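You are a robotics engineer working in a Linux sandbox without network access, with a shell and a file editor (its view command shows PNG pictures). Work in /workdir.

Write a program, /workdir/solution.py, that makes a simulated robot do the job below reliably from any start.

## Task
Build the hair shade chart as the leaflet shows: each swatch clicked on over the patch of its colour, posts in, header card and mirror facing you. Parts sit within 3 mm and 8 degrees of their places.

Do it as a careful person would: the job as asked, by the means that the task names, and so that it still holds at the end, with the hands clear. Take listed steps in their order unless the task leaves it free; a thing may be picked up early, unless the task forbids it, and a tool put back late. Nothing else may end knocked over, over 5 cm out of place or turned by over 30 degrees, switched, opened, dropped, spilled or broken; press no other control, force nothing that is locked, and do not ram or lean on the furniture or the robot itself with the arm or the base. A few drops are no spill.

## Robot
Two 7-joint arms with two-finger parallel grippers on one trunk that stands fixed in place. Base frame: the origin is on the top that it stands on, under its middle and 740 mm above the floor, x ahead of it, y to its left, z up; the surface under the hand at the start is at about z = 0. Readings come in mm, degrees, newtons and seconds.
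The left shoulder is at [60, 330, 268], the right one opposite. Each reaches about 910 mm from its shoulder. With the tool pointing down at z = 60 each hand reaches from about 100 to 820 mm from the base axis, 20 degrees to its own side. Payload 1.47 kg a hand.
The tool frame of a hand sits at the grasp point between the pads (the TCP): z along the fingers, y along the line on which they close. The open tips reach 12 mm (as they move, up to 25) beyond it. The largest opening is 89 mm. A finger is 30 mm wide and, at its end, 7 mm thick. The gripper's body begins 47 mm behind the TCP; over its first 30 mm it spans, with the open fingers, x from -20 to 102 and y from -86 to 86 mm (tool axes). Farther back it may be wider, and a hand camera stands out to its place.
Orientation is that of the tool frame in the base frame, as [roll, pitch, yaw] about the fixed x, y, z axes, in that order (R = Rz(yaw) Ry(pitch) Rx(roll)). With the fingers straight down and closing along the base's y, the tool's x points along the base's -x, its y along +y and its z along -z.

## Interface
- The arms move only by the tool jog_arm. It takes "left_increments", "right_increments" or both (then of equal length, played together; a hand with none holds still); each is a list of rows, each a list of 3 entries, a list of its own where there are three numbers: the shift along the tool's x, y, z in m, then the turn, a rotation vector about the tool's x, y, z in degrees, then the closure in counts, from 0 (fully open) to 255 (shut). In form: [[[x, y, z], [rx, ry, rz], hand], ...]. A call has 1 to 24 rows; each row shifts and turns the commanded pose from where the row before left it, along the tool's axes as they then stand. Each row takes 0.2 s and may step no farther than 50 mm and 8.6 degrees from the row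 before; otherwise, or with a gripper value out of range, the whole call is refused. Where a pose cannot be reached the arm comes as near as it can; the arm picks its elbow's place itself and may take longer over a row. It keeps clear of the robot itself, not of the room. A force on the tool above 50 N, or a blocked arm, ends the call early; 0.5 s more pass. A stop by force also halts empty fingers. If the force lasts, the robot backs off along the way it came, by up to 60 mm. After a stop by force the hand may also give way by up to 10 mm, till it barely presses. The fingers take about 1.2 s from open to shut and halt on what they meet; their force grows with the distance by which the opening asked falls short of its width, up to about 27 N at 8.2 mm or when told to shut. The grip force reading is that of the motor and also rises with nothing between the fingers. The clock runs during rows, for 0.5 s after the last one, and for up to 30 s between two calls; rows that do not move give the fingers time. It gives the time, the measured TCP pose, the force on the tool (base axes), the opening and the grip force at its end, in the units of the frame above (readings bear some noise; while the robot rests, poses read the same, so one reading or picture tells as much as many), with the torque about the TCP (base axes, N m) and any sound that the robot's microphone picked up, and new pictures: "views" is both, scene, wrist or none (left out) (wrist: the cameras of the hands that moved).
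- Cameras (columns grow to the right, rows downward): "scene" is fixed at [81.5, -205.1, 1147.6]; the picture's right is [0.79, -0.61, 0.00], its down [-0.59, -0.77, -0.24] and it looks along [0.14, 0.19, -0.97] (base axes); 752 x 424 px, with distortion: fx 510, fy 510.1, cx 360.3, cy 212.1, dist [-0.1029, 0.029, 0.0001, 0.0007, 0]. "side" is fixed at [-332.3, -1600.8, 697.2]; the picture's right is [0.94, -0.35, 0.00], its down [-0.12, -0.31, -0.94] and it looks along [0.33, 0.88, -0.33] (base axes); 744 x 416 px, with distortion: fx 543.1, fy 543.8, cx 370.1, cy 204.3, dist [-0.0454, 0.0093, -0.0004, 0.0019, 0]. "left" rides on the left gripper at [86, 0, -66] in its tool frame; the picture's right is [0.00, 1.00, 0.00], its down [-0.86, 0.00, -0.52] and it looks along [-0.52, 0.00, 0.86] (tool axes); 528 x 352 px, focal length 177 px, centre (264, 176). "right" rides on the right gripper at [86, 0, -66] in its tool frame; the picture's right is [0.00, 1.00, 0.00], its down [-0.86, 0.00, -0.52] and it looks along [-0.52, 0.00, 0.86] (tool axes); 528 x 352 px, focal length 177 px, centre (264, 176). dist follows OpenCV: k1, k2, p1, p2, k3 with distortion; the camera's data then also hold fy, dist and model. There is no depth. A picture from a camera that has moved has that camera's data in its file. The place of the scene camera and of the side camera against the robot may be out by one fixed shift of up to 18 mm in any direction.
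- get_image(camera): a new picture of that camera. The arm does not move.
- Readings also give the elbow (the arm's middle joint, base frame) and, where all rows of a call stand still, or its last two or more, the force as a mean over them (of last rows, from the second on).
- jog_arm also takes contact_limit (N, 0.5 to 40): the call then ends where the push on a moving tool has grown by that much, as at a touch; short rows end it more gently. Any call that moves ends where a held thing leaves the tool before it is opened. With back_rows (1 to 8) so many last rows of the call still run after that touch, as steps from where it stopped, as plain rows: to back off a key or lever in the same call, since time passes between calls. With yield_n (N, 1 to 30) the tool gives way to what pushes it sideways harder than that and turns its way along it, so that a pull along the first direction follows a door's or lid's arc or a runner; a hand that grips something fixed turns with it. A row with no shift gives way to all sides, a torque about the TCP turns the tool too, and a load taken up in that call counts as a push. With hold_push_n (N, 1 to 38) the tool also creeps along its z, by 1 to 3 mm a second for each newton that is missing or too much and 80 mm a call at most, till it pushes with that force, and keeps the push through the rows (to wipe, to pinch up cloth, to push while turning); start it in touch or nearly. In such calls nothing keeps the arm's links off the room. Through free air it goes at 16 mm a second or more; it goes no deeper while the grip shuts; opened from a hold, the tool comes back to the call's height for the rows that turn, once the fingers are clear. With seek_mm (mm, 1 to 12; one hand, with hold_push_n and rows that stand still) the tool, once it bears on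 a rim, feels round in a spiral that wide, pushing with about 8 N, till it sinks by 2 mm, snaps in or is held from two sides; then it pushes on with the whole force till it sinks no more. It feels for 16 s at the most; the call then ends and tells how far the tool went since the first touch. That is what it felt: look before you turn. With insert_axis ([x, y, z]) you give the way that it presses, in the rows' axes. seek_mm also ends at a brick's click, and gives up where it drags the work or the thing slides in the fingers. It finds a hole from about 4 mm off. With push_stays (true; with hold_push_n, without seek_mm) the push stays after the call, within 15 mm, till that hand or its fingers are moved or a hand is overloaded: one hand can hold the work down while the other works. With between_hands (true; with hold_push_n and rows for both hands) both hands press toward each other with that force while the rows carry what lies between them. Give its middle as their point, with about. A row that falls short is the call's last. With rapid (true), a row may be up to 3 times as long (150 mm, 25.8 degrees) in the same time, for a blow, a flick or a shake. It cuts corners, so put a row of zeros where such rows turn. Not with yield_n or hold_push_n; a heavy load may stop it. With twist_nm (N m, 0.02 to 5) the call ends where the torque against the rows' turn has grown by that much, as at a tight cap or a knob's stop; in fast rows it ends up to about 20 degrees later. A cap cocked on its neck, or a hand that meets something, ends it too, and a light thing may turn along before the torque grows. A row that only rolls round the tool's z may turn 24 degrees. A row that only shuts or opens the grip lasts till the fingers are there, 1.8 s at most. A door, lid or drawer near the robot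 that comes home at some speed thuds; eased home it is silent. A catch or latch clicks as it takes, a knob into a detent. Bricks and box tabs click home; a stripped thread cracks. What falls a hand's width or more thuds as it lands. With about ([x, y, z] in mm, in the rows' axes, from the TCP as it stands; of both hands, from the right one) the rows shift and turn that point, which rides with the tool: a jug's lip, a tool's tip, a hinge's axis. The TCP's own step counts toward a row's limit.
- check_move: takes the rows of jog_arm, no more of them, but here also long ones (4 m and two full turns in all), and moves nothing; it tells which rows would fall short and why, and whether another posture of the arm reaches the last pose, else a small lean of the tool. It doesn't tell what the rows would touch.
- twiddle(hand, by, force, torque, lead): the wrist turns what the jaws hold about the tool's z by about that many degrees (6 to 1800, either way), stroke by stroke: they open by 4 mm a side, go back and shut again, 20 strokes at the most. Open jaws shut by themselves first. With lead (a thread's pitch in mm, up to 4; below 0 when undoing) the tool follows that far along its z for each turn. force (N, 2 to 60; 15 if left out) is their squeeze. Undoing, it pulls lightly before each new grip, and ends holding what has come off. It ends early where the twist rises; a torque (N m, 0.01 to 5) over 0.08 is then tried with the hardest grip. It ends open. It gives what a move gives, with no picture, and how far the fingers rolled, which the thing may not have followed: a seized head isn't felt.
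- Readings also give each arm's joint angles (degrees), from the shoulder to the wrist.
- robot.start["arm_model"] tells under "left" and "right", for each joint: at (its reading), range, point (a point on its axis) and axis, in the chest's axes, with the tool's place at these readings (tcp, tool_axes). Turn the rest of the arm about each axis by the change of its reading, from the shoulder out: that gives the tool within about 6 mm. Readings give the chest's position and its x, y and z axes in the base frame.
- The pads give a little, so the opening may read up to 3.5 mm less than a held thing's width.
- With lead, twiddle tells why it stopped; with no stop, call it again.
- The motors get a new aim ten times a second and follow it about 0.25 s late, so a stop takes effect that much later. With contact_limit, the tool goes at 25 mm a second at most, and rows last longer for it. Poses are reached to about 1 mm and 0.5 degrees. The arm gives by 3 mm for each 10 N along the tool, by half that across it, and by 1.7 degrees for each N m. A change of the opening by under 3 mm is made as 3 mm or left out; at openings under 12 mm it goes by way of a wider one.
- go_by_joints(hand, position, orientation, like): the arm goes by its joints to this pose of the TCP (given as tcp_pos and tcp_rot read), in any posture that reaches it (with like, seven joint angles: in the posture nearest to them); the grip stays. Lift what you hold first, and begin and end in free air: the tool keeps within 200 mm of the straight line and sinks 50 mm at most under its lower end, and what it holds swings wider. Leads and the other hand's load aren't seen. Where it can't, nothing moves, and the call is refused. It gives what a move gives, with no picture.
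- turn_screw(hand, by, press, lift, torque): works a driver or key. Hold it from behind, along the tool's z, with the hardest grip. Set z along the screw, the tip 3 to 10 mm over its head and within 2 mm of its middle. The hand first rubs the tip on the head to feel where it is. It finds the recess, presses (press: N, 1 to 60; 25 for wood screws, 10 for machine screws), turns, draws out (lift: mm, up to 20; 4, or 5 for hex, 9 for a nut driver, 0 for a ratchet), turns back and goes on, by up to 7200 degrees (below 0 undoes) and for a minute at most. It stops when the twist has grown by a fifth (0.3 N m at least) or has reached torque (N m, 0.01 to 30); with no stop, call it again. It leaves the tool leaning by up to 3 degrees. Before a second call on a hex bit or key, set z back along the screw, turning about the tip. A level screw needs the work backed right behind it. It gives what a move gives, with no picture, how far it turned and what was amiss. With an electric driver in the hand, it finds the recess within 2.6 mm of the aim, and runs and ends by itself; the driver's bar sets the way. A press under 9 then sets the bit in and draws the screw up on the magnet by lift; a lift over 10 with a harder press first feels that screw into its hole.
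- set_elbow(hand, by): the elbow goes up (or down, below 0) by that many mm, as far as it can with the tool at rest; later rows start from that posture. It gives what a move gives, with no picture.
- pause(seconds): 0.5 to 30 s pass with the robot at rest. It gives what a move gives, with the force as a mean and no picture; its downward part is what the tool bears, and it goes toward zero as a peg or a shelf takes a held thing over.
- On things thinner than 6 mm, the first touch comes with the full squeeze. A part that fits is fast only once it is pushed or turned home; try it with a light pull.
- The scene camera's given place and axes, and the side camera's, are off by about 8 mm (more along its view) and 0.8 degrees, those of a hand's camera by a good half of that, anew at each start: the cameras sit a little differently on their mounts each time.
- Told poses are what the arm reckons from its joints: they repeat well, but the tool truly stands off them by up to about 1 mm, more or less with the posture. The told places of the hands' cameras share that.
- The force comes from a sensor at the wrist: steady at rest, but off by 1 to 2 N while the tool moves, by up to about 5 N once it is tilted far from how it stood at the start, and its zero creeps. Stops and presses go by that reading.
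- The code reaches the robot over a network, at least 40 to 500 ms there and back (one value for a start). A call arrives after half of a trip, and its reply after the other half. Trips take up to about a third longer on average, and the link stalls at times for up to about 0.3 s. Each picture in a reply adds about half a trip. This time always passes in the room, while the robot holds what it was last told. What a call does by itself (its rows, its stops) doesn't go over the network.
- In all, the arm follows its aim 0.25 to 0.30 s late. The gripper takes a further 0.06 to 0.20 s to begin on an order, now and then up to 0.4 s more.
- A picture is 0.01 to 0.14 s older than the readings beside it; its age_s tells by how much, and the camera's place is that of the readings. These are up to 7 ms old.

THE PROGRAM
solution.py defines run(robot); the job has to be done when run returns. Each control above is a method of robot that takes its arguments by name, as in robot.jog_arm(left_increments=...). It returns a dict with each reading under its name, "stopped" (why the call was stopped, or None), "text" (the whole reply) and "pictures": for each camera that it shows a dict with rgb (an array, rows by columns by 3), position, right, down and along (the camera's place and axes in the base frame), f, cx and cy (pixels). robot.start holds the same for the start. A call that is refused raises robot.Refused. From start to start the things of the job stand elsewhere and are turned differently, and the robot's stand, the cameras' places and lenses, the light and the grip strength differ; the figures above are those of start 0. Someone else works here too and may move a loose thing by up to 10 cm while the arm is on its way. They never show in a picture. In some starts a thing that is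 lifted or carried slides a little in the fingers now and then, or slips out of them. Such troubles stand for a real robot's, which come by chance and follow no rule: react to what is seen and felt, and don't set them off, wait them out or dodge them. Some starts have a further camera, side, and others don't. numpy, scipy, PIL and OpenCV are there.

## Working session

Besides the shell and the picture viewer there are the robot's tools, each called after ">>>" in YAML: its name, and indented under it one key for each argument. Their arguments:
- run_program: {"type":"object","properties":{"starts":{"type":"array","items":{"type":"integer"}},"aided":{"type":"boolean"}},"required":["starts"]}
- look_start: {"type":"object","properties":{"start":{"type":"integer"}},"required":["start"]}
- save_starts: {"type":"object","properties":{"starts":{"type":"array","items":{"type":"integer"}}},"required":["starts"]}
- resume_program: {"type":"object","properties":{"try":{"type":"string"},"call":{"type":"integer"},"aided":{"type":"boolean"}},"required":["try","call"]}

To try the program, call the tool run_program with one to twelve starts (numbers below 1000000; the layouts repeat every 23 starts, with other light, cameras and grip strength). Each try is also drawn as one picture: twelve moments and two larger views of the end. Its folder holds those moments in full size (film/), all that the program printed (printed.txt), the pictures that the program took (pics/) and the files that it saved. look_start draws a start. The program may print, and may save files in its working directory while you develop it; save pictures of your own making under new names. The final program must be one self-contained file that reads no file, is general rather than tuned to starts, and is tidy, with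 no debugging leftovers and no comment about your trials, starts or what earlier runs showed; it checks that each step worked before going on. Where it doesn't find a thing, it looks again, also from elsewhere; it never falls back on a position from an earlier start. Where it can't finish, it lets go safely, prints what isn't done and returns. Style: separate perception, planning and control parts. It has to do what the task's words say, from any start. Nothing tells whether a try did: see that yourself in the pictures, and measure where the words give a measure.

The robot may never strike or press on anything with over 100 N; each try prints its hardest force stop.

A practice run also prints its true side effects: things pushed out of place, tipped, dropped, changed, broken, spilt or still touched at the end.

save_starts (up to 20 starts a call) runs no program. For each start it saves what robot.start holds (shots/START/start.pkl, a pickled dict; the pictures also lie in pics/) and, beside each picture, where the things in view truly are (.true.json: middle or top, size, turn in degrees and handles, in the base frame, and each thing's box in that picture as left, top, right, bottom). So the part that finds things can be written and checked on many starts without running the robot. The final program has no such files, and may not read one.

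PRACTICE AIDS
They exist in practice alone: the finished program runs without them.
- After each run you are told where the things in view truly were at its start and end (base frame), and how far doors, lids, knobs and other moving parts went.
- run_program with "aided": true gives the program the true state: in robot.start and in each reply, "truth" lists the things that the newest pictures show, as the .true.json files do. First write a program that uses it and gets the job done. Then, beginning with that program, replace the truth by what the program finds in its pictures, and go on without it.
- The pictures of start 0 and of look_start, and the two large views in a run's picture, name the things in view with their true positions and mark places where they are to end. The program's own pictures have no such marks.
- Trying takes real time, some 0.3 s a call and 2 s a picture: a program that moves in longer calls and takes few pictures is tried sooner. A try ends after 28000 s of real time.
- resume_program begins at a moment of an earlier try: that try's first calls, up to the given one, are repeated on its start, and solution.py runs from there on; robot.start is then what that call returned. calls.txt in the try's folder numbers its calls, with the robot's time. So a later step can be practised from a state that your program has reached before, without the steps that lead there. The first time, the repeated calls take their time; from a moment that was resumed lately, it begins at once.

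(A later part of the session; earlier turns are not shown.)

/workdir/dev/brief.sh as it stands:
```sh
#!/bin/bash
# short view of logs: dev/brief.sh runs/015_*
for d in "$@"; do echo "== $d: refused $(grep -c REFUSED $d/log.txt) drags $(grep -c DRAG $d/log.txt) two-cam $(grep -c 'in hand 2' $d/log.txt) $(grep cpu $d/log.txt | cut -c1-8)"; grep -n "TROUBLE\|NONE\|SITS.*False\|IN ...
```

>>> run_program:
  starts: [135,136,137,138,139,140,141,142,143,144,145,146]

```text
start 135: the program ran to its end; ended at 803 s after 382 calls; force stops 0; side effects: none; picture: runs/036_start135/film.png
truly, at the start (base frame, mm): grooved post middle [529.0, -381.0, 52.0], turned 113.0 degrees; grooved post middle [301.0, -221.0, 52.0], turned -161.0 degrees; header card middle [365.0, 310.0, 47.0], turned -90.0 degrees; small mirror middle [205.0, -181.0, 47.0], turned 67.0 degrees; black hair swatch middle [312.0, -288.0, 9.0], turned 82.0 degrees; brown hair swatch middle [531.0, 248.0, 9.0], turned 141.0 degrees; gold hair swatch middle [434.0, -471.0, 9.0], turned -4.0 degrees; silver hair swatch middle [240.0, 351.0, 9.0], turned -53.0 degrees; purple hair swatch middle [47.0, -91.0, 9.0], turned -4.0 degrees; red hair swatch middle [59.0, 165.0, 9.0], turned -71.0 degrees; orange hair swatch middle [436.0, 196.0, 9.0], turned -145.0 degrees; pink hair swatch middle [77.0, -218.0, 9.0], turned 171.0 degrees; leaflet middle [517.0, -91.0, 133.0], turned -102.0 degrees; sealed tint gloves carton middle [580.0, -550.0, 45.0], turned -82.0 degrees
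truly, at the end (base frame, mm): grooved post middle [337.0, -122.0, 58.0], turned -90.0 degrees; grooved post middle [337.0, 102.0, 58.0], turned 90.0 degrees; header card middle [337.0, -11.0, 84.0], turned -90.0 degrees; small mirror middle [216.0, -124.0, 53.0], turned -90.0 degrees; black hair swatch middle [250.0, 90.0, 27.0], turned -90.0 degrees; brown hair swatch middle [250.0, 36.0, 27.0], turned -90.0 degrees; gold hair swatch middle [251.0, -18.0, 27.0], turned -90.0 degrees; silver hair swatch middle [251.0, -72.0, 27.0], turned -90.0 degrees; purple hair swatch middle [158.0, 90.0, 27.0], turned -90.0 degrees; red hair swatch middle [158.0, 36.0, 27.0], turned -89.0 degrees; orange hair swatch middle [159.0, -18.0, 27.0], turned -90.0 degrees; pink hair swatch middle [159.0, -72.0, 27.0], turned -90.0 degrees; leaflet middle [517.0, -91.0, 133.0], turned -102.0 degrees
The chart is built.

start 136: the program ran to its end; ended at 612 s after 333 calls; force stops 0; side effects: none; picture: runs/036_start136/film.png
truly, at the start (base frame, mm): grooved post middle [200.0, -148.0, 52.0], turned 117.0 degrees; grooved post middle [550.0, -313.0, 52.0], turned -77.0 degrees; header card middle [465.0, 410.0, 47.0], turned -90.0 degrees; small mirror middle [474.0, -121.0, 47.0], turned 7.0 degrees; black hair swatch middle [305.0, -343.0, 9.0], turned -46.0 degrees; brown hair swatch middle [356.0, 279.0, 9.0], turned -125.0 degrees; gold hair swatch middle [273.0, -114.0, 9.0], turned 171.0 degrees; silver hair swatch middle [372.0, 471.0, 9.0], turned 68.0 degrees; purple hair swatch middle [356.0, -124.0, 9.0], turned 167.0 degrees; red hair swatch middle [105.0, 210.0, 9.0], turned 6.0 degrees; orange hair swatch middle [325.0, 361.0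, 9.0], turned -65.0 degrees; pink hair swatch middle [193.0, -259.0, 9.0], turned 54.0 degrees; leaflet middle [668.0, 75.0, 133.0], turned -90.0 degrees; sealed tint gloves carton middle [680.0, -450.0, 45.0], turned -82.0 degrees
truly, at the end (base frame, mm): grooved post middle [437.0, 202.0, 58.0], turned -90.0 degrees; grooved post middle [437.0, -21.0, 58.0], turned 90.0 degrees; header card middle [437.0, 90.0, 84.0], turned -90.0 degrees; small mirror middle [316.0, -23.0, 53.0], turned -90.0 degrees; black hair swatch middle [350.0, 190.0, 27.0], turned -90.0 degrees; brown hair swatch middle [350.0, 136.0, 27.0], turned -90.0 degrees; gold hair swatch middle [350.0, 82.0, 27.0], turned -90.0 degrees; silver hair swatch middle [350.0, 28.0, 27.0], turned -90.0 degrees; purple hair swatch middle [258.0, 190.0, 27.0], turned -89.0 degrees; red hair swatch middle [258.0, 136.0, 27.0], turned -90.0 degrees; orange hair swatch middle [258.0, 82.0, 27.0], turned -90.0 degrees; pink hair swatch middle [258.0, 28.0, 27.0], turned -90.0 degrees; leaflet middle [668.0, 75.0, 133.0], turned -90.0 degrees
The chart is built.

start 137: the program ran to its end; ended at 848 s after 385 calls; force stops 0; side effects: none; picture: runs/036_start137/film.png
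truly, at the start (base frame, mm): grooved post middle [290.0, -192.0, 52.0], turned 18.0 degrees; grooved post middle [411.0, -159.0, 52.0], turned 143.0 degrees; header card middle [415.0, 460.0, 47.0], turned -90.0 degrees; small mirror middle [401.0, -320.0, 47.0], turned -38.0 degrees; black hair swatch middle [115.0, -58.0, 9.0], turned 15.0 degrees; brown hair swatch middle [235.0, 581.0, 9.0], turned 168.0 degrees; gold hair swatch middle [423.0, -78.0, 9.0], turned 161.0 degrees; silver hair swatch middle [229.0, 345.0, 9.0], turned 113.0 degrees; purple hair swatch middle [241.0, -89.0, 9.0], turned -10.0 degrees; red hair swatch middle [334.0, 346.0, 9.0], turned 80.0 degrees; orange hair swatch middle [559.0, 369.0, 9.0], turned 73.0 degrees; pink hair swatch middle [117.0, -187.0, 9.0], turned 67.0 degrees; leaflet middle [591.0, 32.0, 133.0], turned -94.0 degrees; sealed tint gloves carton middle [630.0, -400.0, 45.0], turned -82.0 degrees
truly, at the end (base frame, mm): grooved post middle [387.0, 28.0, 58.0], turned -90.0 degrees; grooved post middle [387.0, 252.0, 58.0], turned 90.0 degrees; header card middle [387.0, 140.0, 84.0], turned -90.0 degrees; small mirror middle [266.0, 26.0, 53.0], turned -91.0 degrees; black hair swatch middle [300.0, 240.0, 27.0], turned -90.0 degrees; brown hair swatch middle [300.0, 186.0, 27.0], turned -89.0 degrees; gold hair swatch middle [300.0, 132.0, 27.0], turned -90.0 degrees; silver hair swatch middle [300.0, 78.0, 27.0], turned -90.0 degrees; purple hair swatch middle [208.0, 240.0, 27.0], turned -90.0 degrees; red hair swatch middle [208.0, 186.0, 27.0], turned -90.0 degrees; orange hair swatch middle [208.0, 132.0, 27.0], turned -90.0 degrees; pink hair swatch middle [208.0, 78.0, 27.0], turned -90.0 degrees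; leaflet middle [591.0, 32.0, 133.0], turned -94.0 degrees
The chart is built.

start 138: the program ran to its end; ended at 739 s after 372 calls; force stops 0; side effects: none; picture: runs/036_start138/film.png
truly, at the start (base frame, mm): grooved post middle [225.0, -215.0, 52.0], turned -11.0 degrees; grooved post middle [461.0, -350.0, 52.0], turned -124.0 degrees; header card middle [465.0, 310.0, 47.0], turned -90.0 degrees; small mirror middle [589.0, -289.0, 47.0], turned 21.0 degrees; black hair swatch middle [472.0, -456.0, 9.0], turned -130.0 degrees; brown hair swatch middle [329.0, 352.0, 9.0], turned -166.0 degrees; gold hair swatch middle [441.0, -236.0, 9.0], turned 128.0 degrees; silver hair swatch middle [88.0, 68.0, 9.0], turned -16.0 degrees; purple hair swatch middle [265.0, -268.0, 9.0], turned 89.0 degrees; red hair swatch middle [70.0, 209.0, 9.0], turned 39.0 degrees; orange hair swatch middle [377.0, 209.0, 9.0], turned -136.0 degrees; pink hair swatch middle [300.0, -370.0, 9.0], turned 99.0 degrees; sealed tint gloves carton middle [680.0, -550.0, 45.0], turned -82.0 degrees; leaflet middle [652.0, 20.0, 133.0], turned -93.0 degrees
truly, at the end (base frame, mm): grooved post middle [437.0, 102.0, 58.0], turned -90.0 degrees; grooved post middle [437.0, -123.0, 58.0], turned 90.0 degrees; header card middle [437.0, -11.0, 84.0], turned -90.0 degrees; small mirror middle [316.0, -124.0, 53.0], turned -90.0 degrees; black hair swatch middle [350.0, 90.0, 27.0], turned -90.0 degrees; brown hair swatch middle [351.0, 35.0, 27.0], turned -89.0 degrees; gold hair swatch middle [350.0, -18.0, 27.0], turned -90.0 degrees; silver hair swatch middle [351.0, -72.0, 27.0], turned -89.0 degrees; purple hair swatch middle [259.0, 90.0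, 27.0], turned -89.0 degrees; red hair swatch middle [259.0, 36.0, 27.0], turned -89.0 degrees; orange hair swatch middle [258.0, -18.0, 27.0], turned -90.0 degrees; pink hair swatch middle [259.0, -72.0, 27.0], turned -89.0 degrees; leaflet middle [652.0, 20.0, 133.0], turned -93.0 degrees
The chart is built.

start 139: the program ran to its end; ended at 693 s after 378 calls; force stops 0; side effects: none; picture: runs/036_start139/film.png
truly, at the start (base frame, mm): grooved post middle [398.0, -362.0, 52.0], turned -40.0 degrees; grooved post middle [488.0, -67.0, 52.0], turned -31.0 degrees; header card middle [465.0, 310.0, 47.0], turned -90.0 degrees; small mirror middle [278.0, -234.0, 47.0], turned -146.0 degrees; black hair swatch middle [398.0, -237.0, 9.0], turned -144.0 degrees; brown hair swatch middle [151.0, 162.0, 9.0], turned 20.0 degrees; gold hair swatch middle [396.0, -559.0, 9.0], turned 97.0 degrees; silver hair swatch middle [387.0, 208.0, 9.0], turned 53.0 degrees; purple hair swatch middle [142.0, -176.0, 9.0], turned -10.0 degrees; red hair swatch middle [402.0, 365.0, 9.0], turned 22.0 degrees; orange hair swatch middle [138.0, -60.0, 9.0], turned -124.0 degrees; pink hair swatch middle [155.0, -273.0, 9.0], turned -101.0 degrees; leaflet middle [646.0, -108.0, 133.0], turned -89.0 degrees; sealed tint gloves carton middle [680.0, -550.0, 45.0], turned -82.0 degrees
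truly, at the end (base frame, mm): grooved post middle [437.0, -122.0, 58.0], turned 90.0 degrees; grooved post middle [437.0, 103.0, 58.0], turned 90.0 degrees; header card middle [437.0, -10.0, 84.0], turned -90.0 degrees; small mirror middle [316.0, -123.0, 53.0], turned -90.0 degrees; black hair swatch middle [350.0, 90.0, 27.0], turned -90.0 degrees; brown hair swatch middle [350.0, 36.0, 27.0], turned -90.0 degrees; gold hair swatch middle [351.0, -18.0, 27.0], turned -90.0 degrees; silver hair swatch middle [351.0, -72.0, 27.0], turned -90.0 degrees; purple hair swatch middle [258.0, 90.0, 27.0], turned -90.0 degrees; red hair swatch middle [258.0, 36.0, 27.0], turned -90.0 degrees; orange hair swatch middle [259.0, -18.0, 27.0], turned -90.0 degrees; pink hair swatch middle [259.0, -72.0, 27.0], turned -90.0 degrees; leaflet middle [646.0, -108.0, 133.0], turned -89.0 degrees
The chart is built.

start 140: the program ran to its end; ended at 1028 s after 450 calls; force stops 1, the hardest at 50 N; side effects: none; picture: runs/036_start140/film.png
truly, at the start (base frame, mm): grooved post middle [313.0, -41.0, 52.0], turned 36.0 degrees; grooved post middle [308.0, -223.0, 52.0], turned -92.0 degrees; header card middle [689.0, 315.0, 47.0], turned -135.0 degrees; small mirror middle [91.0, -92.0, 47.0], turned -168.0 degrees; black hair swatch middle [33.0, 203.0, 9.0], turned 116.0 degrees; brown hair swatch middle [575.0, 385.0, 9.0], turned 18.0 degrees; gold hair swatch middle [10.0, -209.0, 9.0], turned -61.0 degrees; silver hair swatch middle [475.0, 445.0, 9.0], turned 13.0 degrees; purple hair swatch middle [245.0, 322.0, 9.0], turned 154.0 degrees; red hair swatch middle [580.0, 480.0, 9.0], turned 65.0 degrees; orange hair swatch middle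 [380.0, 440.0, 9.0], turned 63.0 degrees; pink hair swatch middle [214.0, -178.0, 9.0], turned -163.0 degrees; leaflet middle [615.0, -1.0, 133.0], turned -134.0 degrees
truly, at the end (base frame, mm): grooved post middle [523.0, 187.0, 58.0], turned 45.0 degrees; grooved post middle [364.0, 29.0, 58.0], turned 45.0 degrees; header card middle [445.0, 109.0, 84.0], turned -135.0 degrees; small mirror middle [277.0, 114.0, 53.0], turned -135.0 degrees; black hair swatch middle [453.0, 240.0, 27.0], turned -134.0 degrees; brown hair swatch middle [415.0, 202.0, 27.0], turned -135.0 degrees; gold hair swatch middle [377.0, 164.0, 27.0], turned -135.0 degrees; silver hair swatch middle [338.0, 126.0, 27.0], turned -135.0 degrees; purple hair swatch middle [388.0, 305.0, 27.0], turned -135.0 degrees; red hair swatch middle [350.0, 267.0, 27.0], turned -135.0 degrees; orange hair swatch middle [312.0, 229.0, 27.0], turned -135.0 degrees; pink hair swatch middle [273.0, 191.0, 27.0], turned -135.0 degrees; leaflet middle [615.0, -1.0, 133.0], turned -134.0 degrees
The chart is built.

start 141: the program ran to its end; ended at 763 s after 404 calls; force stops 0; side effects: none; picture: runs/036_start141/film.png
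truly, at the start (base frame, mm): grooved post middle [392.0, -246.0, 52.0], turned 14.0 degrees; grooved post middle [345.0, -356.0, 52.0], turned -127.0 degrees; header card middle [415.0, 310.0, 47.0], turned -90.0 degrees; small mirror middle [273.0, -279.0, 47.0], turned 145.0 degrees; black hair swatch middle [92.0, -83.0, 9.0], turned -19.0 degrees; brown hair swatch middle [159.0, 423.0, 9.0], turned -7.0 degrees; gold hair swatch middle [454.0, -192.0, 9.0], turned 158.0 degrees; silver hair swatch middle [474.0, 91.0, 9.0], turned 12.0 degrees; purple hair swatch middle [406.0, -439.0, 9.0], turned 127.0 degrees; red hair swatch middle [170.0, 246.0, 9.0], turned 104.0 degrees; orange hair swatch middle [311.0, 292.0, 9.0], turned -34.0 degrees; pink hair swatch middle [246.0, -410.0, 9.0], turned 110.0 degrees; leaflet middle [615.0, -3.0, 133.0], turned -90.0 degrees; sealed tint gloves carton middle [630.0, -550.0, 45.0], turned -82.0 degrees
truly, at the end (base frame, mm): grooved post middle [387.0, 102.0, 58.0], turned 90.0 degrees; grooved post middle [387.0, -122.0, 58.0], turned 90.0 degrees; header card middle [387.0, -10.0, 84.0], turned -90.0 degrees; small mirror middle [265.0, -123.0, 53.0], turned -90.0 degrees; black hair swatch middle [300.0, 90.0, 27.0], turned -90.0 degrees; brown hair swatch middle [300.0, 36.0, 27.0], turned -90.0 degrees; gold hair swatch middle [301.0, -18.0, 27.0], turned -90.0 degrees; silver hair swatch middle [301.0, -72.0, 27.0], turned -90.0 degrees; purple hair swatch middle [208.0, 90.0, 27.0], turned -90.0 degrees; red hair swatch middle [208.0, 36.0, 27.0], turned -90.0 degrees; orange hair swatch middle [209.0, -18.0, 27.0], turned -90.0 degrees; pink hair swatch middle [209.0, -72.0, 27.0], turned -90.0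 degrees; leaflet middle [615.0, -3.0, 133.0], turned -90.0 degrees
The chart is built.

start 142: the program ran to its end; ended at 651 s after 339 calls; force stops 0; side effects: none; picture: runs/036_start142/film.png
truly, at the start (base frame, mm): grooved post middle [164.0, -80.0, 52.0], turned -96.0 degrees; grooved post middle [350.0, -339.0, 52.0], turned -164.0 degrees; header card middle [465.0, 410.0, 47.0], turned -90.0 degrees; small mirror middle [541.0, -390.0, 47.0], turned -162.0 degrees; black hair swatch middle [411.0, -69.0, 9.0], turned 84.0 degrees; brown hair swatch middle [259.0, 300.0, 9.0], turned -67.0 degrees; gold hair swatch middle [262.0, -122.0, 9.0], turned -25.0 degrees; silver hair swatch middle [588.0, 337.0, 9.0], turned 127.0 degrees; purple hair swatch middle [349.0, -175.0, 9.0], turned 77.0 degrees; red hair swatch middle [142.0, 230.0, 9.0], turned 125.0 degrees; orange hair swatch middle [189.0, 525.0, 9.0], turned 172.0 degrees; pink hair swatch middle [466.0, -220.0, 9.0], turned -86.0 degrees; leaflet middle [650.0, -16.0, 133.0], turned -94.0 degrees; sealed tint gloves carton middle [680.0, -450.0, 45.0], turned -82.0 degrees
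truly, at the end (base frame, mm): grooved post middle [437.0, 202.0, 58.0], turned 90.0 degrees; grooved post middle [438.0, -22.0, 58.0], turned -90.0 degrees; header card middle [437.0, 90.0, 84.0], turned -90.0 degrees; small mirror middle [316.0, -24.0, 53.0], turned -90.0 degrees; black hair swatch middle [350.0, 190.0, 27.0], turned -90.0 degrees; brown hair swatch middle [350.0, 136.0, 27.0], turned -90.0 degrees; gold hair swatch middle [351.0, 82.0, 27.0], turned -91.0 degrees; silver hair swatch middle [350.0, 28.0, 27.0], turned -90.0 degrees; purple hair swatch middle [258.0, 190.0, 27.0], turned -90.0 degrees; red hair swatch middle [259.0, 136.0, 27.0], turned -90.0 degrees; orange hair swatch middle [258.0, 82.0, 27.0], turned -90.0 degrees; pink hair swatch middle [258.0, 28.0, 27.0], turned -90.0 degrees; leaflet middle [650.0, -16.0, 133.0], turned -94.0 degrees
The chart is built.

start 143: the program ran to its end; ended at 890 s after 432 calls; force stops 0; side effects: none; picture: runs/036_start143/film.png
truly, at the start (base frame, mm): grooved post middle [222.0, 14.0, 52.0], turned -79.0 degrees; grooved post middle [341.0, -201.0, 52.0], turned -49.0 degrees; header card middle [689.0, 315.0, 47.0], turned -135.0 degrees; small mirror middle [168.0, -206.0, 47.0], turned 87.0 degrees; black hair swatch middle [-62.0, 119.0, 9.0], turned 108.0 degrees; brown hair swatch middle [438.0, 369.0, 9.0], turned -135.0 degrees; gold hair swatch middle [105.0, 207.0, 9.0], turned 21.0 degrees; silver hair swatch middle [588.0, 536.0, 9.0], turned -77.0 degrees; purple hair swatch middle [120.0, -7.0, 9.0], turned 124.0 degrees; red hair swatch middle [603.0, 338.0, 9.0], turned -74.0 degrees; orange hair swatch middle [234.0, 474.0, 9.0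], turned 95.0 degrees; pink hair swatch middle [68.0, -137.0, 9.0], turned -134.0 degrees; leaflet middle [536.0, -33.0, 133.0], turned -132.0 degrees
truly, at the end (base frame, mm): grooved post middle [523.0, 187.0, 58.0], turned 45.0 degrees; grooved post middle [364.0, 28.0, 58.0], turned -135.0 degrees; header card middle [444.0, 108.0, 84.0], turned -135.0 degrees; small mirror middle [277.0, 114.0, 53.0], turned -135.0 degrees; black hair swatch middle [453.0, 240.0, 27.0], turned -135.0 degrees; brown hair swatch middle [415.0, 202.0, 27.0], turned -135.0 degrees; gold hair swatch middle [377.0, 164.0, 27.0], turned -135.0 degrees; silver hair swatch middle [338.0, 125.0, 27.0], turned -135.0 degrees; purple hair swatch middle [388.0, 305.0, 27.0], turned -135.0 degrees; red hair swatch middle [350.0, 267.0, 27.0], turned -135.0 degrees; orange hair swatch middle [312.0, 229.0, 27.0], turned -135.0 degrees; pink hair swatch middle [273.0, 190.0, 27.0], turned -135.0 degrees; leaflet middle [536.0, -33.0, 133.0], turned -132.0 degrees
The chart is built.

start 144: the program ran to its end; ended at 711 s after 384 calls; force stops 0; side effects: none; picture: runs/036_start144/film.png
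truly, at the start (base frame, mm): grooved post middle [249.0, -194.0, 52.0], turned -80.0 degrees; grooved post middle [194.0, -347.0, 52.0], turned 166.0 degrees; header card middle [465.0, 310.0, 47.0], turned -90.0 degrees; small mirror middle [406.0, -481.0, 47.0], turned -171.0 degrees; black hair swatch middle [260.0, -441.0, 9.0], turned 39.0 degrees; brown hair swatch middle [573.0, 213.0, 9.0], turned 130.0 degrees; gold hair swatch middle [363.0, -384.0, 9.0], turned -23.0 degrees; silver hair swatch middle [165.0, 336.0, 9.0], turned 12.0 degrees; purple hair swatch middle [567.0, -401.0, 9.0], turned 26.0 degrees; red hair swatch middle [385.0, 444.0, 9.0], turned 165.0 degrees; orange hair swatch middle [132.0, 167.0, 9.0], turned -98.0 degrees; pink hair swatch middle [380.0, -299.0, 9.0], turned 109.0 degrees; leaflet middle [665.0, -92.0, 133.0], turned -89.0 degrees; sealed tint gloves carton middle [680.0, -550.0, 45.0], turned -82.0 degrees
truly, at the end (base frame, mm): grooved post middle [437.0, 102.0, 58.0], turned 90.0 degrees; grooved post middle [437.0, -123.0, 58.0], turned -90.0 degrees; header card middle [437.0, -11.0, 84.0], turned -90.0 degrees; small mirror middle [315.0, -124.0, 53.0], turned -90.0 degrees; black hair swatch middle [350.0, 90.0, 27.0], turned -90.0 degrees; brown hair swatch middle [350.0, 36.0, 27.0], turned -90.0 degrees; gold hair swatch middle [350.0, -18.0, 27.0], turned -90.0 degrees; silver hair swatch middle [350.0, -72.0, 27.0], turned -90.0 degrees; purple hair swatch middle [258.0, 90.0, 27.0], turned -90.0 degrees; red hair swatch middle [258.0, 36.0, 27.0], turned -90.0 degrees; orange hair swatch middle [258.0, -18.0, 27.0], turned -90.0 degrees; pink hair swatch middle [258.0, -72.0, 27.0], turned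 -90.0 degrees; leaflet middle [665.0, -92.0, 133.0], turned -89.0 degrees
The chart is built.

start 145: the program ran to its end; ended at 703 s after 367 calls; force stops 0; side effects: none; picture: runs/036_start145/film.png
truly, at the start (base frame, mm): grooved post middle [262.0, -445.0, 52.0], turned 97.0 degrees; grooved post middle [427.0, -326.0, 52.0], turned 96.0 degrees; header card middle [415.0, 310.0, 47.0], turned -90.0 degrees; small mirror middle [259.0, -349.0, 47.0], turned -160.0 degrees; black hair swatch middle [338.0, -502.0, 9.0], turned -116.0 degrees; brown hair swatch middle [510.0, 238.0, 9.0], turned -104.0 degrees; gold hair swatch middle [518.0, -508.0, 9.0], turned -123.0 degrees; silver hair swatch middle [225.0, 195.0, 9.0], turned -169.0 degrees; purple hair swatch middle [227.0, -235.0, 9.0], turned -92.0 degrees; red hair swatch middle [14.0, 132.0, 9.0], turned 107.0 degrees; orange hair swatch middle [96.0, -80.0, 9.0], turned -51.0 degrees; pink hair swatch middle [603.0, -337.0, 9.0], turned 100.0 degrees; leaflet middle [545.0, -46.0, 133.0], turned -103.0 degrees; sealed tint gloves carton middle [630.0, -550.0, 45.0], turned -82.0 degrees
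truly, at the end (base frame, mm): grooved post middle [388.0, -122.0, 58.0], turned -90.0 degrees; grooved post middle [387.0, 102.0, 58.0], turned -90.0 degrees; header card middle [387.0, -9.0, 84.0], turned -90.0 degrees; small mirror middle [266.0, -123.0, 53.0], turned -90.0 degrees; black hair swatch middle [301.0, 90.0, 27.0], turned -90.0 degrees; brown hair swatch middle [300.0, 36.0, 27.0], turned -90.0 degrees; gold hair swatch middle [301.0, -18.0, 27.0], turned -91.0 degrees; silver hair swatch middle [301.0, -72.0, 27.0], turned -90.0 degrees; purple hair swatch middle [208.0, 90.0, 27.0], turned -90.0 degrees; red hair swatch middle [208.0, 36.0, 27.0], turned -90.0 degrees; orange hair swatch middle [208.0, -18.0, 27.0], turned -90.0 degrees; pink hair swatch middle [209.0, -72.0, 27.0], turned -91.0 degrees; leaflet middle [545.0, -46.0, 133.0], turned -103.0 degrees
The chart is built.

start 146: the program ran to its end; ended at 618 s after 322 calls; force stops 0; side effects: none; picture: runs/036_start146/film.png
truly, at the start (base frame, mm): grooved post middle [158.0, -14.0, 52.0], turned 43.0 degrees; grooved post middle [95.0, -94.0, 52.0], turned -135.0 degrees; header card middle [465.0, 410.0, 47.0], turned -90.0 degrees; small mirror middle [483.0, -120.0, 47.0], turned 165.0 degrees; black hair swatch middle [465.0, -235.0, 9.0], turned 13.0 degrees; brown hair swatch middle [397.0, 327.0, 9.0], turned 148.0 degrees; gold hair swatch middle [645.0, -253.0, 9.0], turned -126.0 degrees; silver hair swatch middle [233.0, 385.0, 9.0], turned 35.0 degrees; purple hair swatch middle [360.0, -220.0, 9.0], turned 170.0 degrees; red hair swatch middle [356.0, 414.0, 9.0], turned -64.0 degrees; orange hair swatch middle [605.0, 323.0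, 9.0], turned 75.0 degrees; pink hair swatch middle [211.0, -337.0, 9.0], turned 85.0 degrees; leaflet middle [651.0, 35.0, 133.0], turned -92.0 degrees
truly, at the end (base frame, mm): grooved post middle [437.0, 203.0, 58.0], turned -90.0 degrees; grooved post middle [437.0, -22.0, 58.0], turned 90.0 degrees; header card middle [437.0, 89.0, 84.0], turned -90.0 degrees; small mirror middle [316.0, -23.0, 53.0], turned -90.0 degrees; black hair swatch middle [350.0, 190.0, 27.0], turned -90.0 degrees; brown hair swatch middle [350.0, 136.0, 27.0], turned -90.0 degrees; gold hair swatch middle [350.0, 82.0, 27.0], turned -90.0 degrees; silver hair swatch middle [350.0, 28.0, 27.0], turned -90.0 degrees; purple hair swatch middle [258.0, 190.0, 27.0], turned -90.0 degrees; red hair swatch middle [258.0, 136.0, 27.0], turned -90.0 degrees; orange hair swatch middle [258.0, 82.0, 27.0], turned -90.0 degrees; pink hair swatch middle [258.0, 28.0, 27.0], turned -90.0 degrees; leaflet middle [651.0, 35.0, 133.0], turned -92.0 degrees
The chart is built.
```

```bash
cd /workdir && dev/brief.sh runs/036_*; grep -n -B22 -A14 "above 50" runs/036_start140/log.txt | cut -c1-220
```

```text
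== runs/036_start135: refused 1 drags 2 two-cam 5 cpu 137.
== runs/036_start136: refused 1 drags 0 two-cam 7 cpu 52.2
== runs/036_start137: refused 0 drags 0 two-cam 6 cpu 129.
53:TROUBLE there is no clear way for the right arm
80:  #64 169s go r [321.6 240.1 101. ] w 0.0   stopped (right hand): the held thing left the tool; the commanded pose 
81:TROUBLE the right arm was stopped on its way
== runs/036_start138: refused 0 drags 0 two-cam 12 cpu 64.8
30:TROUBLE there is no clear way for the right arm
35:TROUBLE there is no clear way for the right arm
== runs/036_start139: refused 0 drags 0 two-cam 6 cpu 88.3
216:TROUBLE the fingers did not close on the swatch for patch 6
384:  #251 471s go r [ 441.1 -150.1  146.9] w 0.0  [-16.  -2.  13.   2.   1.   0. -29.] stopped (right hand): the held thing left the tool; the comman
385:TROUBLE the right arm was stopped on its way
== runs/036_start140: refused 2 drags 0 two-cam 8 cpu 168.
177:  #130 307s go r [312.7  53.3 226.5] w 88.8  [ 17.   7.   0.  23.  37. -56.  53.] stopped (left hand): the held thing left the tool; the commanded
178:TROUBLE the right arm was stopped on its way
277:  #197 464s go l [369.3 247.5 101.2] w 0.0   stopped (left hand): the held thing left the tool; the commanded pose  
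278:TROUBLE the left arm was stopped on its way
611:TROUBLE the right arm was stopped on its way
== runs/036_start141: refused 1 drags 0 two-cam 8 cpu 93.7
78:TROUBLE the fingers did not close on the swatch for patch 1
248:  #174 352s jo r [156.3 241.7  85.2] w 0.0   row 4: the held thing left the tool; the commanded pose is now the mea 
526:  #334 658s jo l [414.3 309.5 156.8] w 0.0   row 6: the held thing left the tool; the commanded pose is now the mea 
== runs/036_start142: refused 1 drags 1 two-cam 5 cpu 66.0
== runs/036_start143: refused 0 drags 0 two-cam 7 cpu 206.
247:  #175 312s jo l [275.9 399.6  46.6] w 0.0 {'contact_limit': 3}  row 2: the held thing left the tool; the commanded pose is now the mea 
324:TROUBLE the swatch for patch 8 has slid too far in the fingers
345:TROUBLE there is no clear way for the left arm
359:TROUBLE there is no clear way for the left arm
361:TROUBLE there is no clear way for the left arm
362:TROUBLE there is no clear way for the left arm
363:TROUBLE there is no clear way for the left arm
368:TROUBLE there is no clear way for the left arm
== runs/036_start144: refused 0 drags 1 two-cam 8 cpu 80.9
197:TROUBLE the fingers did not close on the swatch for patch 4
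== runs/036_start145: refused 0 drags 0 two-cam 5 cpu 97.4
21:TROUBLE there is no clear way for the left arm
25:TROUBLE there is no clear way for the left arm
45:TROUBLE there is no clear way for the right arm
50:TROUBLE there is no clear way for the right arm
124:TROUBLE the fingers did not close on the swatch for patch 2
== runs/036_start146: refused 0 drags 0 two-cam 5 cpu 61.7
```

```bash
cd /workdir && sed -n 585,640p runs/036_start140/log.txt | cut -c1-250; cat runs/036_start140/printed.txt
```

```text
   board offset [-0.1 -0.8 -0.  -0.   0.   0.1]
   in hand 2 [-1.3 -0.3  4.9 -0.3  0.2 -0.4] 0.82 
  #382 876s jo l [446.5 112.3 207.5] F [ 0.1 -0.1  0.1] T [0.03, -0.01, -0.01] w 5.0    
  #383 picture 98 left [507.2 171.6 255.6]
  #384 picture 99 right [205.1 106.9 300.1]
   board offset [ 0.4  0.8 -0.2  0.1 -0.1  0. ]
   board offset [-0.2 -0.9 -0.  -0.   0.   0.1]
   in hand 2 [-2.  -0.5  4.8 -0.1  0.3 -0.1] 0.78 
  #385 880s jo l [447.6 112.4 198.7] F [ 0.3 -0.2  0.1] T [0.04, 0.02, 0.0] w 5.0 {'contact_limit': 3}   
  #386 881s jo l [447.6 112.5 193.5] F [0.4 0.1 0.1] T [-0.01, 0.03, -0.01] w 5.0 {'contact_limit': 3}   
  #387 882s jo l [451.6 116.4 193.3] F [ 0.1 -0.3  0. ] T [0.04, 0.0, -0.01] w 5.0 {'contact_limit': 3}   
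  #388 884s jo l [448.  113.6 188.4] F [ 0.3  0.  -0.2] T [-0.01, 0.02, 0.0] w 5.0 {'contact_limit': 3}   
  #389 885s jo l [447.2 111.9 186.2] F [ 0.4 -0.1  0. ] T [0.01, 0.05, 0.0] w 5.0 {'contact_limit': 3}   
  #390 886s jo l [444.4 109.7 183.6] F [ 0.3  0.  -0.1] T [0.01, 0.03, 0.0] w 5.0 {'contact_limit': 3}   
  #391 887s jo l [444.7 109.4 177.3] F [ 0.1 -0.3  0. ] T [0.04, 0.0, 0.01] w 5.0 {'contact_limit': 3}   
  #392 891s jo l [444.8 109.7 128.8] F [ 0.6 -0.7  0. ] T [0.01, 0.02, 0.04] w 5.0 {'contact_limit': 8}   
  #393 892s jo l [445.  109.6 127.3] F [ 0.  -0.7  1. ] T [0.09, -0.03, 0.01] w 5.0 {'contact_limit': 2}  row 3: the force on the tool changed by as much as was asked; the comm 
  #394 894s jo l [444.5 109.7 127.2] F [ 0.3 -0.2  0.4] T [0.04, 0.03, -0.01] w 15.8    
  #395 895s jo l [444.5 109.6 187.6] F [0.1 0.  0.1] T [0.01, 0.01, 0.0] w 15.8    
SEARCH []
PLAN mirror [ 89.3 -86.    0. ] h-167.4 t0.0 left grip 58 lean 0 0  cost 3.0 = g0.0 p0.0 q2.0 -> [273.4 118.2   6. ] h-135.0 t0.0
  #396 898s jo l [444.4 109.6 187.4] F [0.  0.  0.1] T [0.01, 0.0, -0.01] w 73.6    
  #397 900s go l [309.  285.4 629.6] F [-0.3 -0.4  0.3] T [0.06, -0.01, 0.01] w 73.3    
  #398 908s go r [345.8  55.6 379.8] F [ 0.4 -0.3  1. ] T [0.04, 0.14, 0.03] w 88.8    
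  #399 911s go r [ 403.4 -326.6  623.5] F [0.  0.2 0.7] T [0.01, 0.07, -0.02] w 88.8    
  #400 913s go r [ 335.2 -440.9  595.7] F [-2.2  0.7  0.9] T [0.0, 0.02, -0.07] w 88.8  [ 20.  26.   0.  13.  -4.   2. -24.] stopped (right hand): the force on the tool passed its limit at 50 N ( {'stops so far': '1, the hardest at 50 N'}
TROUBLE the right arm was stopped on its way
SEARCH ['mirror']
  #401 918s go r [ 139.3 -118.9  210.8] F [ 0.2 -0.6  0.1] T [0.1, 0.04, -0.03] w 88.8    {'stops so far': '1, the hardest at 50 N'}
  #402 picture 100 right [ 235.7 -174.6  240. ]
  #403 921s go r [ 90.7 -89.  285.3] F [ 0.1  0.1 -0.2] T [0.0, 0.01, -0.01] w 88.8    {'stops so far': '1, the hardest at 50 N'}
  #404 picture 101 right [ 91.    3.5 350.2]
  #405 923s jo l [309.  285.5 629.6] F [-0.1 -0.7  0.3] T [0.11, 0.0, 0.03] w 88.8    {'stops so far': '1, the hardest at 50 N'}
  #406 928s go r [ 276.4 -277.2  638.3] F [-0.1  0.5  0.8] T [-0.01, 0.08, -0.05] w 88.8    {'stops so far': '1, the hardest at 50 N'}
  #407 931s go r [  94.2 -237.3  867.9] F [-0.3  0.   0.5] T [0.08, -0.01, 0.05] w 88.8    {'stops so far': '1, the hardest at 50 N'}
  #408 933s go r [-160.5 -456.6  629.8] F [ 0.4  0.  -0.3] T [0.0, 0.08, -0.02] w 88.8    {'stops so far': '1, the hardest at 50 N'}
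  #409 944s go l [154.3  48.5 437.1] F [ 0.6 -0.4  0.5] T [0.06, 0.08, 0.02] w 88.8    {'stops so far': '1, the hardest at 50 N'}
  #410 946s go l [ 72.1 -67.6 270. ] F [-0.2 -0.6 -0.1] T [0.09, -0.03, 0.0] w 88.8    {'stops so far': '1, the hardest at 50 N'}
  #411 948s go l [  42.1 -120.   210.2] F [-0.3 -0.4  0.1] T [0.06, -0.03, -0.01] w 88.8    {'stops so far': '1, the hardest at 50 N'}
  #412 picture 102 left [ -40.8 -166.3  230.4]
   board offset [ 0.6 -0.1 -0.1  0.1  0.   0.1]
   board offset [-1.   0.1  0.   0.  -0.   0.1]
   board offset [-1.3  0.9  0.1  0.  -0.   0.1]
STRAY mirror [ 90.1 -86.4   0. ] h-168.5 t0.0 [0.0, 0.0, 1.0] 0.74 
PLAN mirror [ 90.1 -86.4   0. ] h-168.5 t0.0 right grip 58 lean 15 14  cost 7.9 = g1.6 p5.8 q0.0 -> [273.4 118.2   6. ] h-135.0 t0.0
  #413 956s jo r [-160.  -456.6  630.2] F [ 0.1 -0.2 -0.4] T [0.02, 0.04, -0.03] w 73.6    {'stops so far': '1, the hardest at 50 N'}
  #414 958s go l [ 72.1 -67.5 270.1] F [ 0.  -0.3  0.2] T [0.06, 0.0, 0.0] w 88.8    {'stops so far': '1, the hardest at 50 N'}
  #415 960s go l [ 39.  101.6 401.1] F [ 0.3 -0.2  0.1] T [0.06, 0.04, -0.01] w 88.8    {'stops so far': '1, the hardest at 50 N'}
  #416 962s go l [ 60.3  76.6 629.9] F [0.6 0.  0. ] T [0.01, 0.07, -0.05] w 88.8    {'stops so far': '1, the hardest at 50 N'}
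  #417 968s go r [ 155.3 -383.6  641.7] F [0.  0.5 0. ] T [-0.04, 0.01, -0.01] w 73.6  [ 88.  15.  17.  -0. -52.   2.  63.]  {'stops so far': '1, the hardest at 50 N'}
  #418 970s go r [ 336.7 -296.6  434.1] F [ 0.  -0.2  0.4] T [0.04, 0.03, 0.01] w 73.6    {'stops so far': '1, the hardest at 50 N'}
  #419 973s go r [ 91.1 -92.7 142.6] F [0.  0.2 0. ] T [-0.01, 0.01, 0.0] w 73.6    {'stops so far': '1, the hardest at 50 N'}
  #420 picture 103 right [ 106.7 -162.8  232.1]
     fit [0.4 0.9 0.  0.  0.  1. ] 0.57
  #421 974s jo r [ 91.7 -93.7 143.1] F [0.1 0.  0.1] T [0.02, 0.03, -0.01] w 73.6    {'stops so far': '1, the hardest at 50 N'}
  #422 978s jo r [ 91.3 -94.   77.9] F [0.2 0.1 0.1] T [-0.01, 0.05, -0.01] w 73.6 {'contact_limit': 5.0}   {'stops so far': '1, the hardest at 50 N'}
The chart is built.
```

```bash
cd /workdir && sed -n 295,400p runs/036_start143/log.txt | cut -c1-200
```

```text
  #205 390s go r [312.2 -28.3 395.5] F [-0.1  0.  -0.1] T [0.0, 0.0, 0.0] w 34.3    
  #206 394s go l [ 115.2 -101.5  206.8] F [-0.2 -0.2  0. ] T [0.03, -0.06, -0.01] w 41.7    
  #207 395s go l [  84.5 -153.4  147.5] F [ 0.1  0.4 -0.6] T [-0.06, 0.0, -0.01] w 41.7    
  #208 picture 54 left [ 20.  -90.7 221.5]
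     fit [-0.1 -0.   0.   0.   0.   0.2] 0.96
  #209 396s jo l [  84.8 -153.3  147.6] F [ 0.  -0.1 -0.2] T [0.01, -0.02, -0.02] w 41.7    
  #210 401s jo l [  85.4 -152.9   28.3] F [-0.3 -0.4  0. ] T [0.06, -0.07, -0.02] w 41.7 {'contact_limit': 5.0}   
  #211 picture 55 scene
   sameness 0.99
  #212 403s jo l [  85.4 -152.9   28.6] F [0.  0.  0.7] T [0.01, -0.05, -0.01] w 26.1    
  #213 404s jo l [  85.2 -152.5   80.9] F [-0.2  0.1 -0.3] T [-0.02, -0.06, -0.02] w 26.1    
  #214 407s go l [ 94.8 102.7 401.3] F [-0.1 -0.1 -0.2] T [0.01, -0.04, -0.01] w 26.1    
  #215 409s go l [266.2 183.1 630.3] F [-0.1 -1.1 -0.1] T [0.13, -0.04, 0.05] w 26.1    
  #216 411s go l [447.2 398.8 395.8] F [-0.4  0.1  0.1] T [-0.02, -0.08, -0.02] w 26.1    
  #217 413s go r [ 399.9 -132.   394.9] F [-0.3 -0.1  0.3] T [0.01, -0.05, 0.01] w 34.3    
  #218 417s go l [290.6 173.5  98.4] F [-0.3 -0.1  0.3] T [0.03, -0.08, -0.02] w 26.1    
  #219 picture 56 left [227.4 237.7 172.6]
   board offset [-0.1  0.2  0.  -0.   0.   0. ]
   in hand 1 [ 1.   0.2  0.  -0.  -0.   0.2] 0.59 
  #220 418s jo l [291.2 172.7  98.5] F [-0.2  0.   0. ] T [0.01, -0.05, -0.01] w 26.1    
  #221 420s jo r [ 400.4 -132.9  395.1] F [-0.3 -0.1  0. ] T [0.01, -0.07, 0.01] w 88.9    
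  #222 423s go r [ 259.7 -218.2  401.4] F [-0.4 -0.3  0. ] T [0.05, -0.05, 0.0] w 88.9    
  #223 426s go r [209.7  80.7 276.2] F [-0.5  0.   0. ] T [0.02, -0.05, -0.03] w 88.9    
  #224 427s go r [210.1  81.1 225.8] F [-0.4  0.  -0.5] T [0.04, -0.07, -0.02] w 88.9    
  #225 picture 57 left [227.4 236.5 172.6]
  #226 picture 58 right [159.9  -5.  207.2]
   board offset [-0.1  0.6  0.  -0.   0.   0. ]
   board offset [-0.4 -0.3 -0.   0.   0.  -0.2]
   in hand 2 [ 1.  -0.1 -0.   0.  -9.  -0.1] 0.9 
TROUBLE the swatch for patch 8 has slid too far in the fingers
  #227 428s jo l [291.2 172.8  98.5] F [-0.3 -0.1 -0.3] T [0.02, -0.06, -0.01] w 26.1    
  #228 431s go l [265.9 229.  401.5] F [-0.3  0.  -0.3] T [0.0, -0.06, -0.01] w 26.1    
  #229 433s go l [223.  135.7 629.9] F [-0.2 -1.2 -0.1] T [0.16, -0.05, 0.03] w 26.1    
  #230 439s go r [441.9 -66.6 485.1] F [-0.5 -0.4  0. ] T [0.02, -0.08, 0.05] w 88.9    
  #231 440s go r [ 341.6 -247.4  616.8] F [-0.4  0.1 -0.3] T [-0.01, -0.08, 0.01] w 88.9    
  #232 443s go r [ 149.2 -470.1  753.3] F [-0.6 -0.2  0.3] T [0.05, -0.04, 0.08] w 88.9    
  #233 445s go r [  79.7 -346.6  811.7] F [ 0.1 -0.6  0.4] T [0.06, -0.05, -0.03] w 88.9    
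  #234 448s go r [-159.9 -456.9  630.4] F [-0.5 -0.3  0.4] T [0.05, -0.11, 0.01] w 88.9    
  #235 455s go l [536.7 135.1 511.3] F [-1.1 -1.2  0. ] T [0.11, -0.1, 0.16] w 26.1    
  #236 457s go l [ 115.9 -102.   141.5] F [-0.4  0.2 -0.2] T [-0.02, -0.09, -0.01] w 26.1  [-11.  -0.  11.  -0.  -0.   0.  -0.]  
  #237 459s go l [  85.5 -153.1   81.1] F [-0.2 -0.3 -0.2] T [0.04, -0.06, 0.0] w 26.1    
  #238 462s jo l [  85.2 -153.2   42.7] F [-0.1  0.   0.2] T [0.0, -0.05, -0.01] w 26.1 {'contact_limit': 3}  row 2: the force on the tool changed by as much as was asked; the comm 
  #239 463s jo l [  85.3 -153.3   42.6] F [-0.5 -0.3  0.2] T [0.04, -0.1, -0.01] w 34.3    
  #240 464s jo l [  85.5 -153.4  147.3] F [-0.5  0.4  0. ] T [-0.05, -0.1, -0.01] w 34.3    
SEARCH ['swatch for patch 8']
  #241 466s jo l [  85.6 -153.6  147.8] F [-0.4  0.1  0.3] T [-0.01, -0.08, -0.01] w 88.9    
  #242 469s go l [ -50.2 -185.   250.5] F [ 0.1 -0.1 -0.2] T [0.0, -0.01, -0.02] w 88.9  [-10.   0.  10.   0.  -1.  -0.   1.]  
  #243 472s go l [117.7 107.3 401.6] F [-0.1 -0.1  0.2] T [0.02, -0.04, -0.01] w 88.9    
  #244 474s go l [146.3  91.3 630.3] F [-0.2 -1.5 -0.2] T [0.17, -0.05, 0.02] w 88.9    
  #245 483s go r [-139.3 -445.1  402. ] F [-0.2 -0.3  0.2] T [0.04, -0.03, 0.02] w 88.9    
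TROUBLE there is no clear way for the left arm
  #246 502s go r [ -24.3 -345.   498.9] F [-0.2 -0.1  0.1] T [0.02, -0.04, 0.01] w 88.9  [-21.   2.   2.   0.   5.  -1. -17.]  
  #247 504s go r [ 161.4 -422.2  543.2] F [-0.3 -0.2  0.3] T [0.04, -0.05, 0.03] w 88.9    
  #248 506s go r [ 309.2 -191.3  519.4] F [-0.6 -0.1  0. ] T [0.0, -0.05, 0.04] w 88.9  [12.  8.  1.  0. -8. -2. 10.]  
  #249 508s go r [ 400.3 -133.3  395. ] F [-0.6  0.1 -0.1] T [-0.01, -0.08, 0.01] w 88.9    
  #250 510s go l [ 124.4 -137.1  209.9] F [-0.2  0.6 -0.3] T [-0.08, -0.04, 0.02] w 88.9    
  #251 picture 59 left [ 234.2 -137.4  245.2]
  #252 512s go l [146.8  91.7 629.9] F [ 0.6 -0.9 -0.5] T [0.09, 0.03, -0.03] w 88.9    
  #253 530s go r [312.3 -27.9 395.3] F [-0.6  0.2 -0.1] T [-0.01, -0.1, 0.03] w 88.9    
  #254 532s go l [309.5 285.9 629.9] F [-0.6 -0.9  0.5] T [0.13, -0.07, 0.05] w 88.9    
  #255 539s go r [282.  -80.4 455.6] F [-0.7 -0.3  0.2] T [0.03, -0.1, 0.02] w 88.9    
  #256 541s go r [ 303.7 -403.   674.6] F [-0.7  0.   0. ] T [0.0, -0.09, 0.04] w 88.9    
  #257 543s go r [  10.3 -410.9  811.8] F [-0.8 -0.4  0.3] T [0.04, -0.05, 0.13] w 88.9    
  #258 546s go r [-159.6 -457.   630.1] F [-0.8  0.   0.8] T [0.05, -0.15, 0.04] w 88.9    
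TROUBLE there is no clear way for the left arm
  #259 552s go r [-139.1 -444.6  400.8] F [-1.  -0.5  0.2] T [0.05, -0.14, 0.02] w 88.9    
TROUBLE there is no clear way for the left arm
TROUBLE there is no clear way for the left arm
TROUBLE there is no clear way for the left arm
   board offset [0. 0. 0. 0. 0. 0.]
STRAY swatch for patch 8 [  84.1 -152.8    0. ] h-134.2 t0.0 [0.0, 0.0, 1.0] 0.97 
PLAN swatch for patch 8 [  84.1 -152.8    0. ] h-134.2 t0.0 left grip 26 lean 0 0  cost 15.5 = g0.0 p0.0 q8.3 -> [290.7 173.4  18. ] h-135.0 t0.0
  #260 560s jo l [309.4 285.6 629.8] F [-0.5 -0.5  0.4] T [0.07, -0.07, 0.02] w 41.3    
TROUBLE there is no clear way for the left arm
SEARCH ['swatch for patch 8']
  #261 569s jo l [309.4 285.6 629.8] F [-0.6 -0.4  0.5] T [0.07, -0.07, 0.02] w 88.9    
  #262 581s go r [ -16.1 -403.6  551.7] F [-0.6 -0.2  0.6] T [0.05, -0.1, 0.05] w 88.9  [154.  11.  17. -13. -49.  51. 122.]  
  #263 585s go r [ 195.3 -339.1  676.4] F [-0.9  0.1  0.1] T [-0.02, -0.09, 0.03] w 88.9    
  #264 587s go r [ 279.4 -202.9  629.8] F [-0.8  0.1 -0.2] T [-0.03, -0.1, -0.01] w 88.9    
  #265 589s go l [343.2  20.1 448.5] F [ 0.1 -0.1 -0.2] T [0.01, -0.01, -0.02] w 88.9    
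  #266 592s go l [ 123.2 -135.6  210.7] F [-0.3  0.7 -0.2] T [-0.09, -0.05, 0.04] w 88.9  [-9. -0.  9.  0. -1. -1.  0.]  
  #267 picture 60 left [ 232.8 -136.2  246.4]
  #268 594s go l [400.2 133.  395.2] F [-0.3 -0.1  0.2] T [0.02, -0.06, -0.01] w 88.9    
  #269 600s go r [ 140.  -365.3  626.6] F [-0.5  0.   0. ] T [0.02, -0.06, 0.01] w 88.9    
  #270 601s go r [   2.4 -253.3  596. ] F [-0.7 -0.2 -0.2] T [0.01, -0.1, 0.03] w 88.9    
  #271 604s go r [-160.4 -457.2  629.6] F [-1.  -0.3  0.4] T [0.05, -0.14, 0.04] w 88.9    
  #272 612s go l [  9.7  73.6 548.2] F [-0.9  0.6  0.5] T [-0.09, -0.16, -0.03] w 88.9    
  #273 614s go l [  17.3 -164.9  210.4] F [-1.   0.7  1.4] T [-0.14, -0.08, -0.07] w 88.9    
  #274 picture 61 left [ -79.3 -219.5  245.8]
  #275 616s go l [ 27.8 -62.6 394.9] F [-0.1  0.5  0.4] T [-0.07, -0.05, 0.0] w 88.9    
  #276 618s go l [ 59.7  76.7 630.5] F [ 0.1 -0.4 -0.2] T [0.03, -0.01, -0.01] w 88.9    
  #277 624s go r [ -99.  -456.7  690.3] F [-0.6 -0.5  0.4] T [0.07, -0.1, 0.02] w 88.9    
  #278 626s go r [ 152.5 -404.8  821.2] F [-0.5 -0.3  0.4] T [0.04, 0.0, 0.12] w 88.9    
  #279 627s go r [ -17.7 -146.8  916.6] F [-1.2 -0.3  0.2] T [0.0, 0.03, -0.02] w 88.9    
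  #280 629s go r [ 292.3 -135.8  739.3] F [-1.3 -0.4 -0.3] T [0.05, -0.12, -0.02] w 88.9    
  #281 630s go r [312.4 -29.2 394.8] F [-0.7 -0.2  0.2] T [0.01, -0.1, 0.03] w 88.9    
  #282 633s go l [ 75.6 -62.7 395.1] F [-0.4  0.4  0.4] T [-0.06, -0.09, 0.0] w 88.9    
  #283 635s go l [  74.1 -149.3  217.8] F [-0.1  0.4  0.2] T [-0.07, -0.03, -0.01] w 88.9    
  #284 picture 62 left [ 27.9 -69.5 288.8]
   board offset [0. 0. 0. 0. 0. 0.]
   board offset [-1.1  0.5  0.1  0.  -0.   0.1]
   board offset [-0.7  0.3  0.  -0.  -0.   0. ]
STRAY swatch for patch 8 [  85.1 -152.5    0. ] h-134.3 t0.0 [0.0, 0.0, 1.0] 0.92 
PLAN swatch for patch 8 [  85.1 -152.5    0. ] h-134.3 t0.0 left grip 26 lean 0 0  cost 17.5 = g8.0 p0.0 q8.3 -> [290.7 173.4  18. ] h-135.0 t0.0
  #285 647s jo l [  74.1 -149.1  218. ] F [-0.1  0.1  0.3] T [-0.02, -0.03, -0.01] w 33.9    
  #286 650s go l [ 67.3  77.2 629.9] F [ 0.1 -0.6 -0.2] T [0.05, 0.0, -0.01] w 33.9    
```

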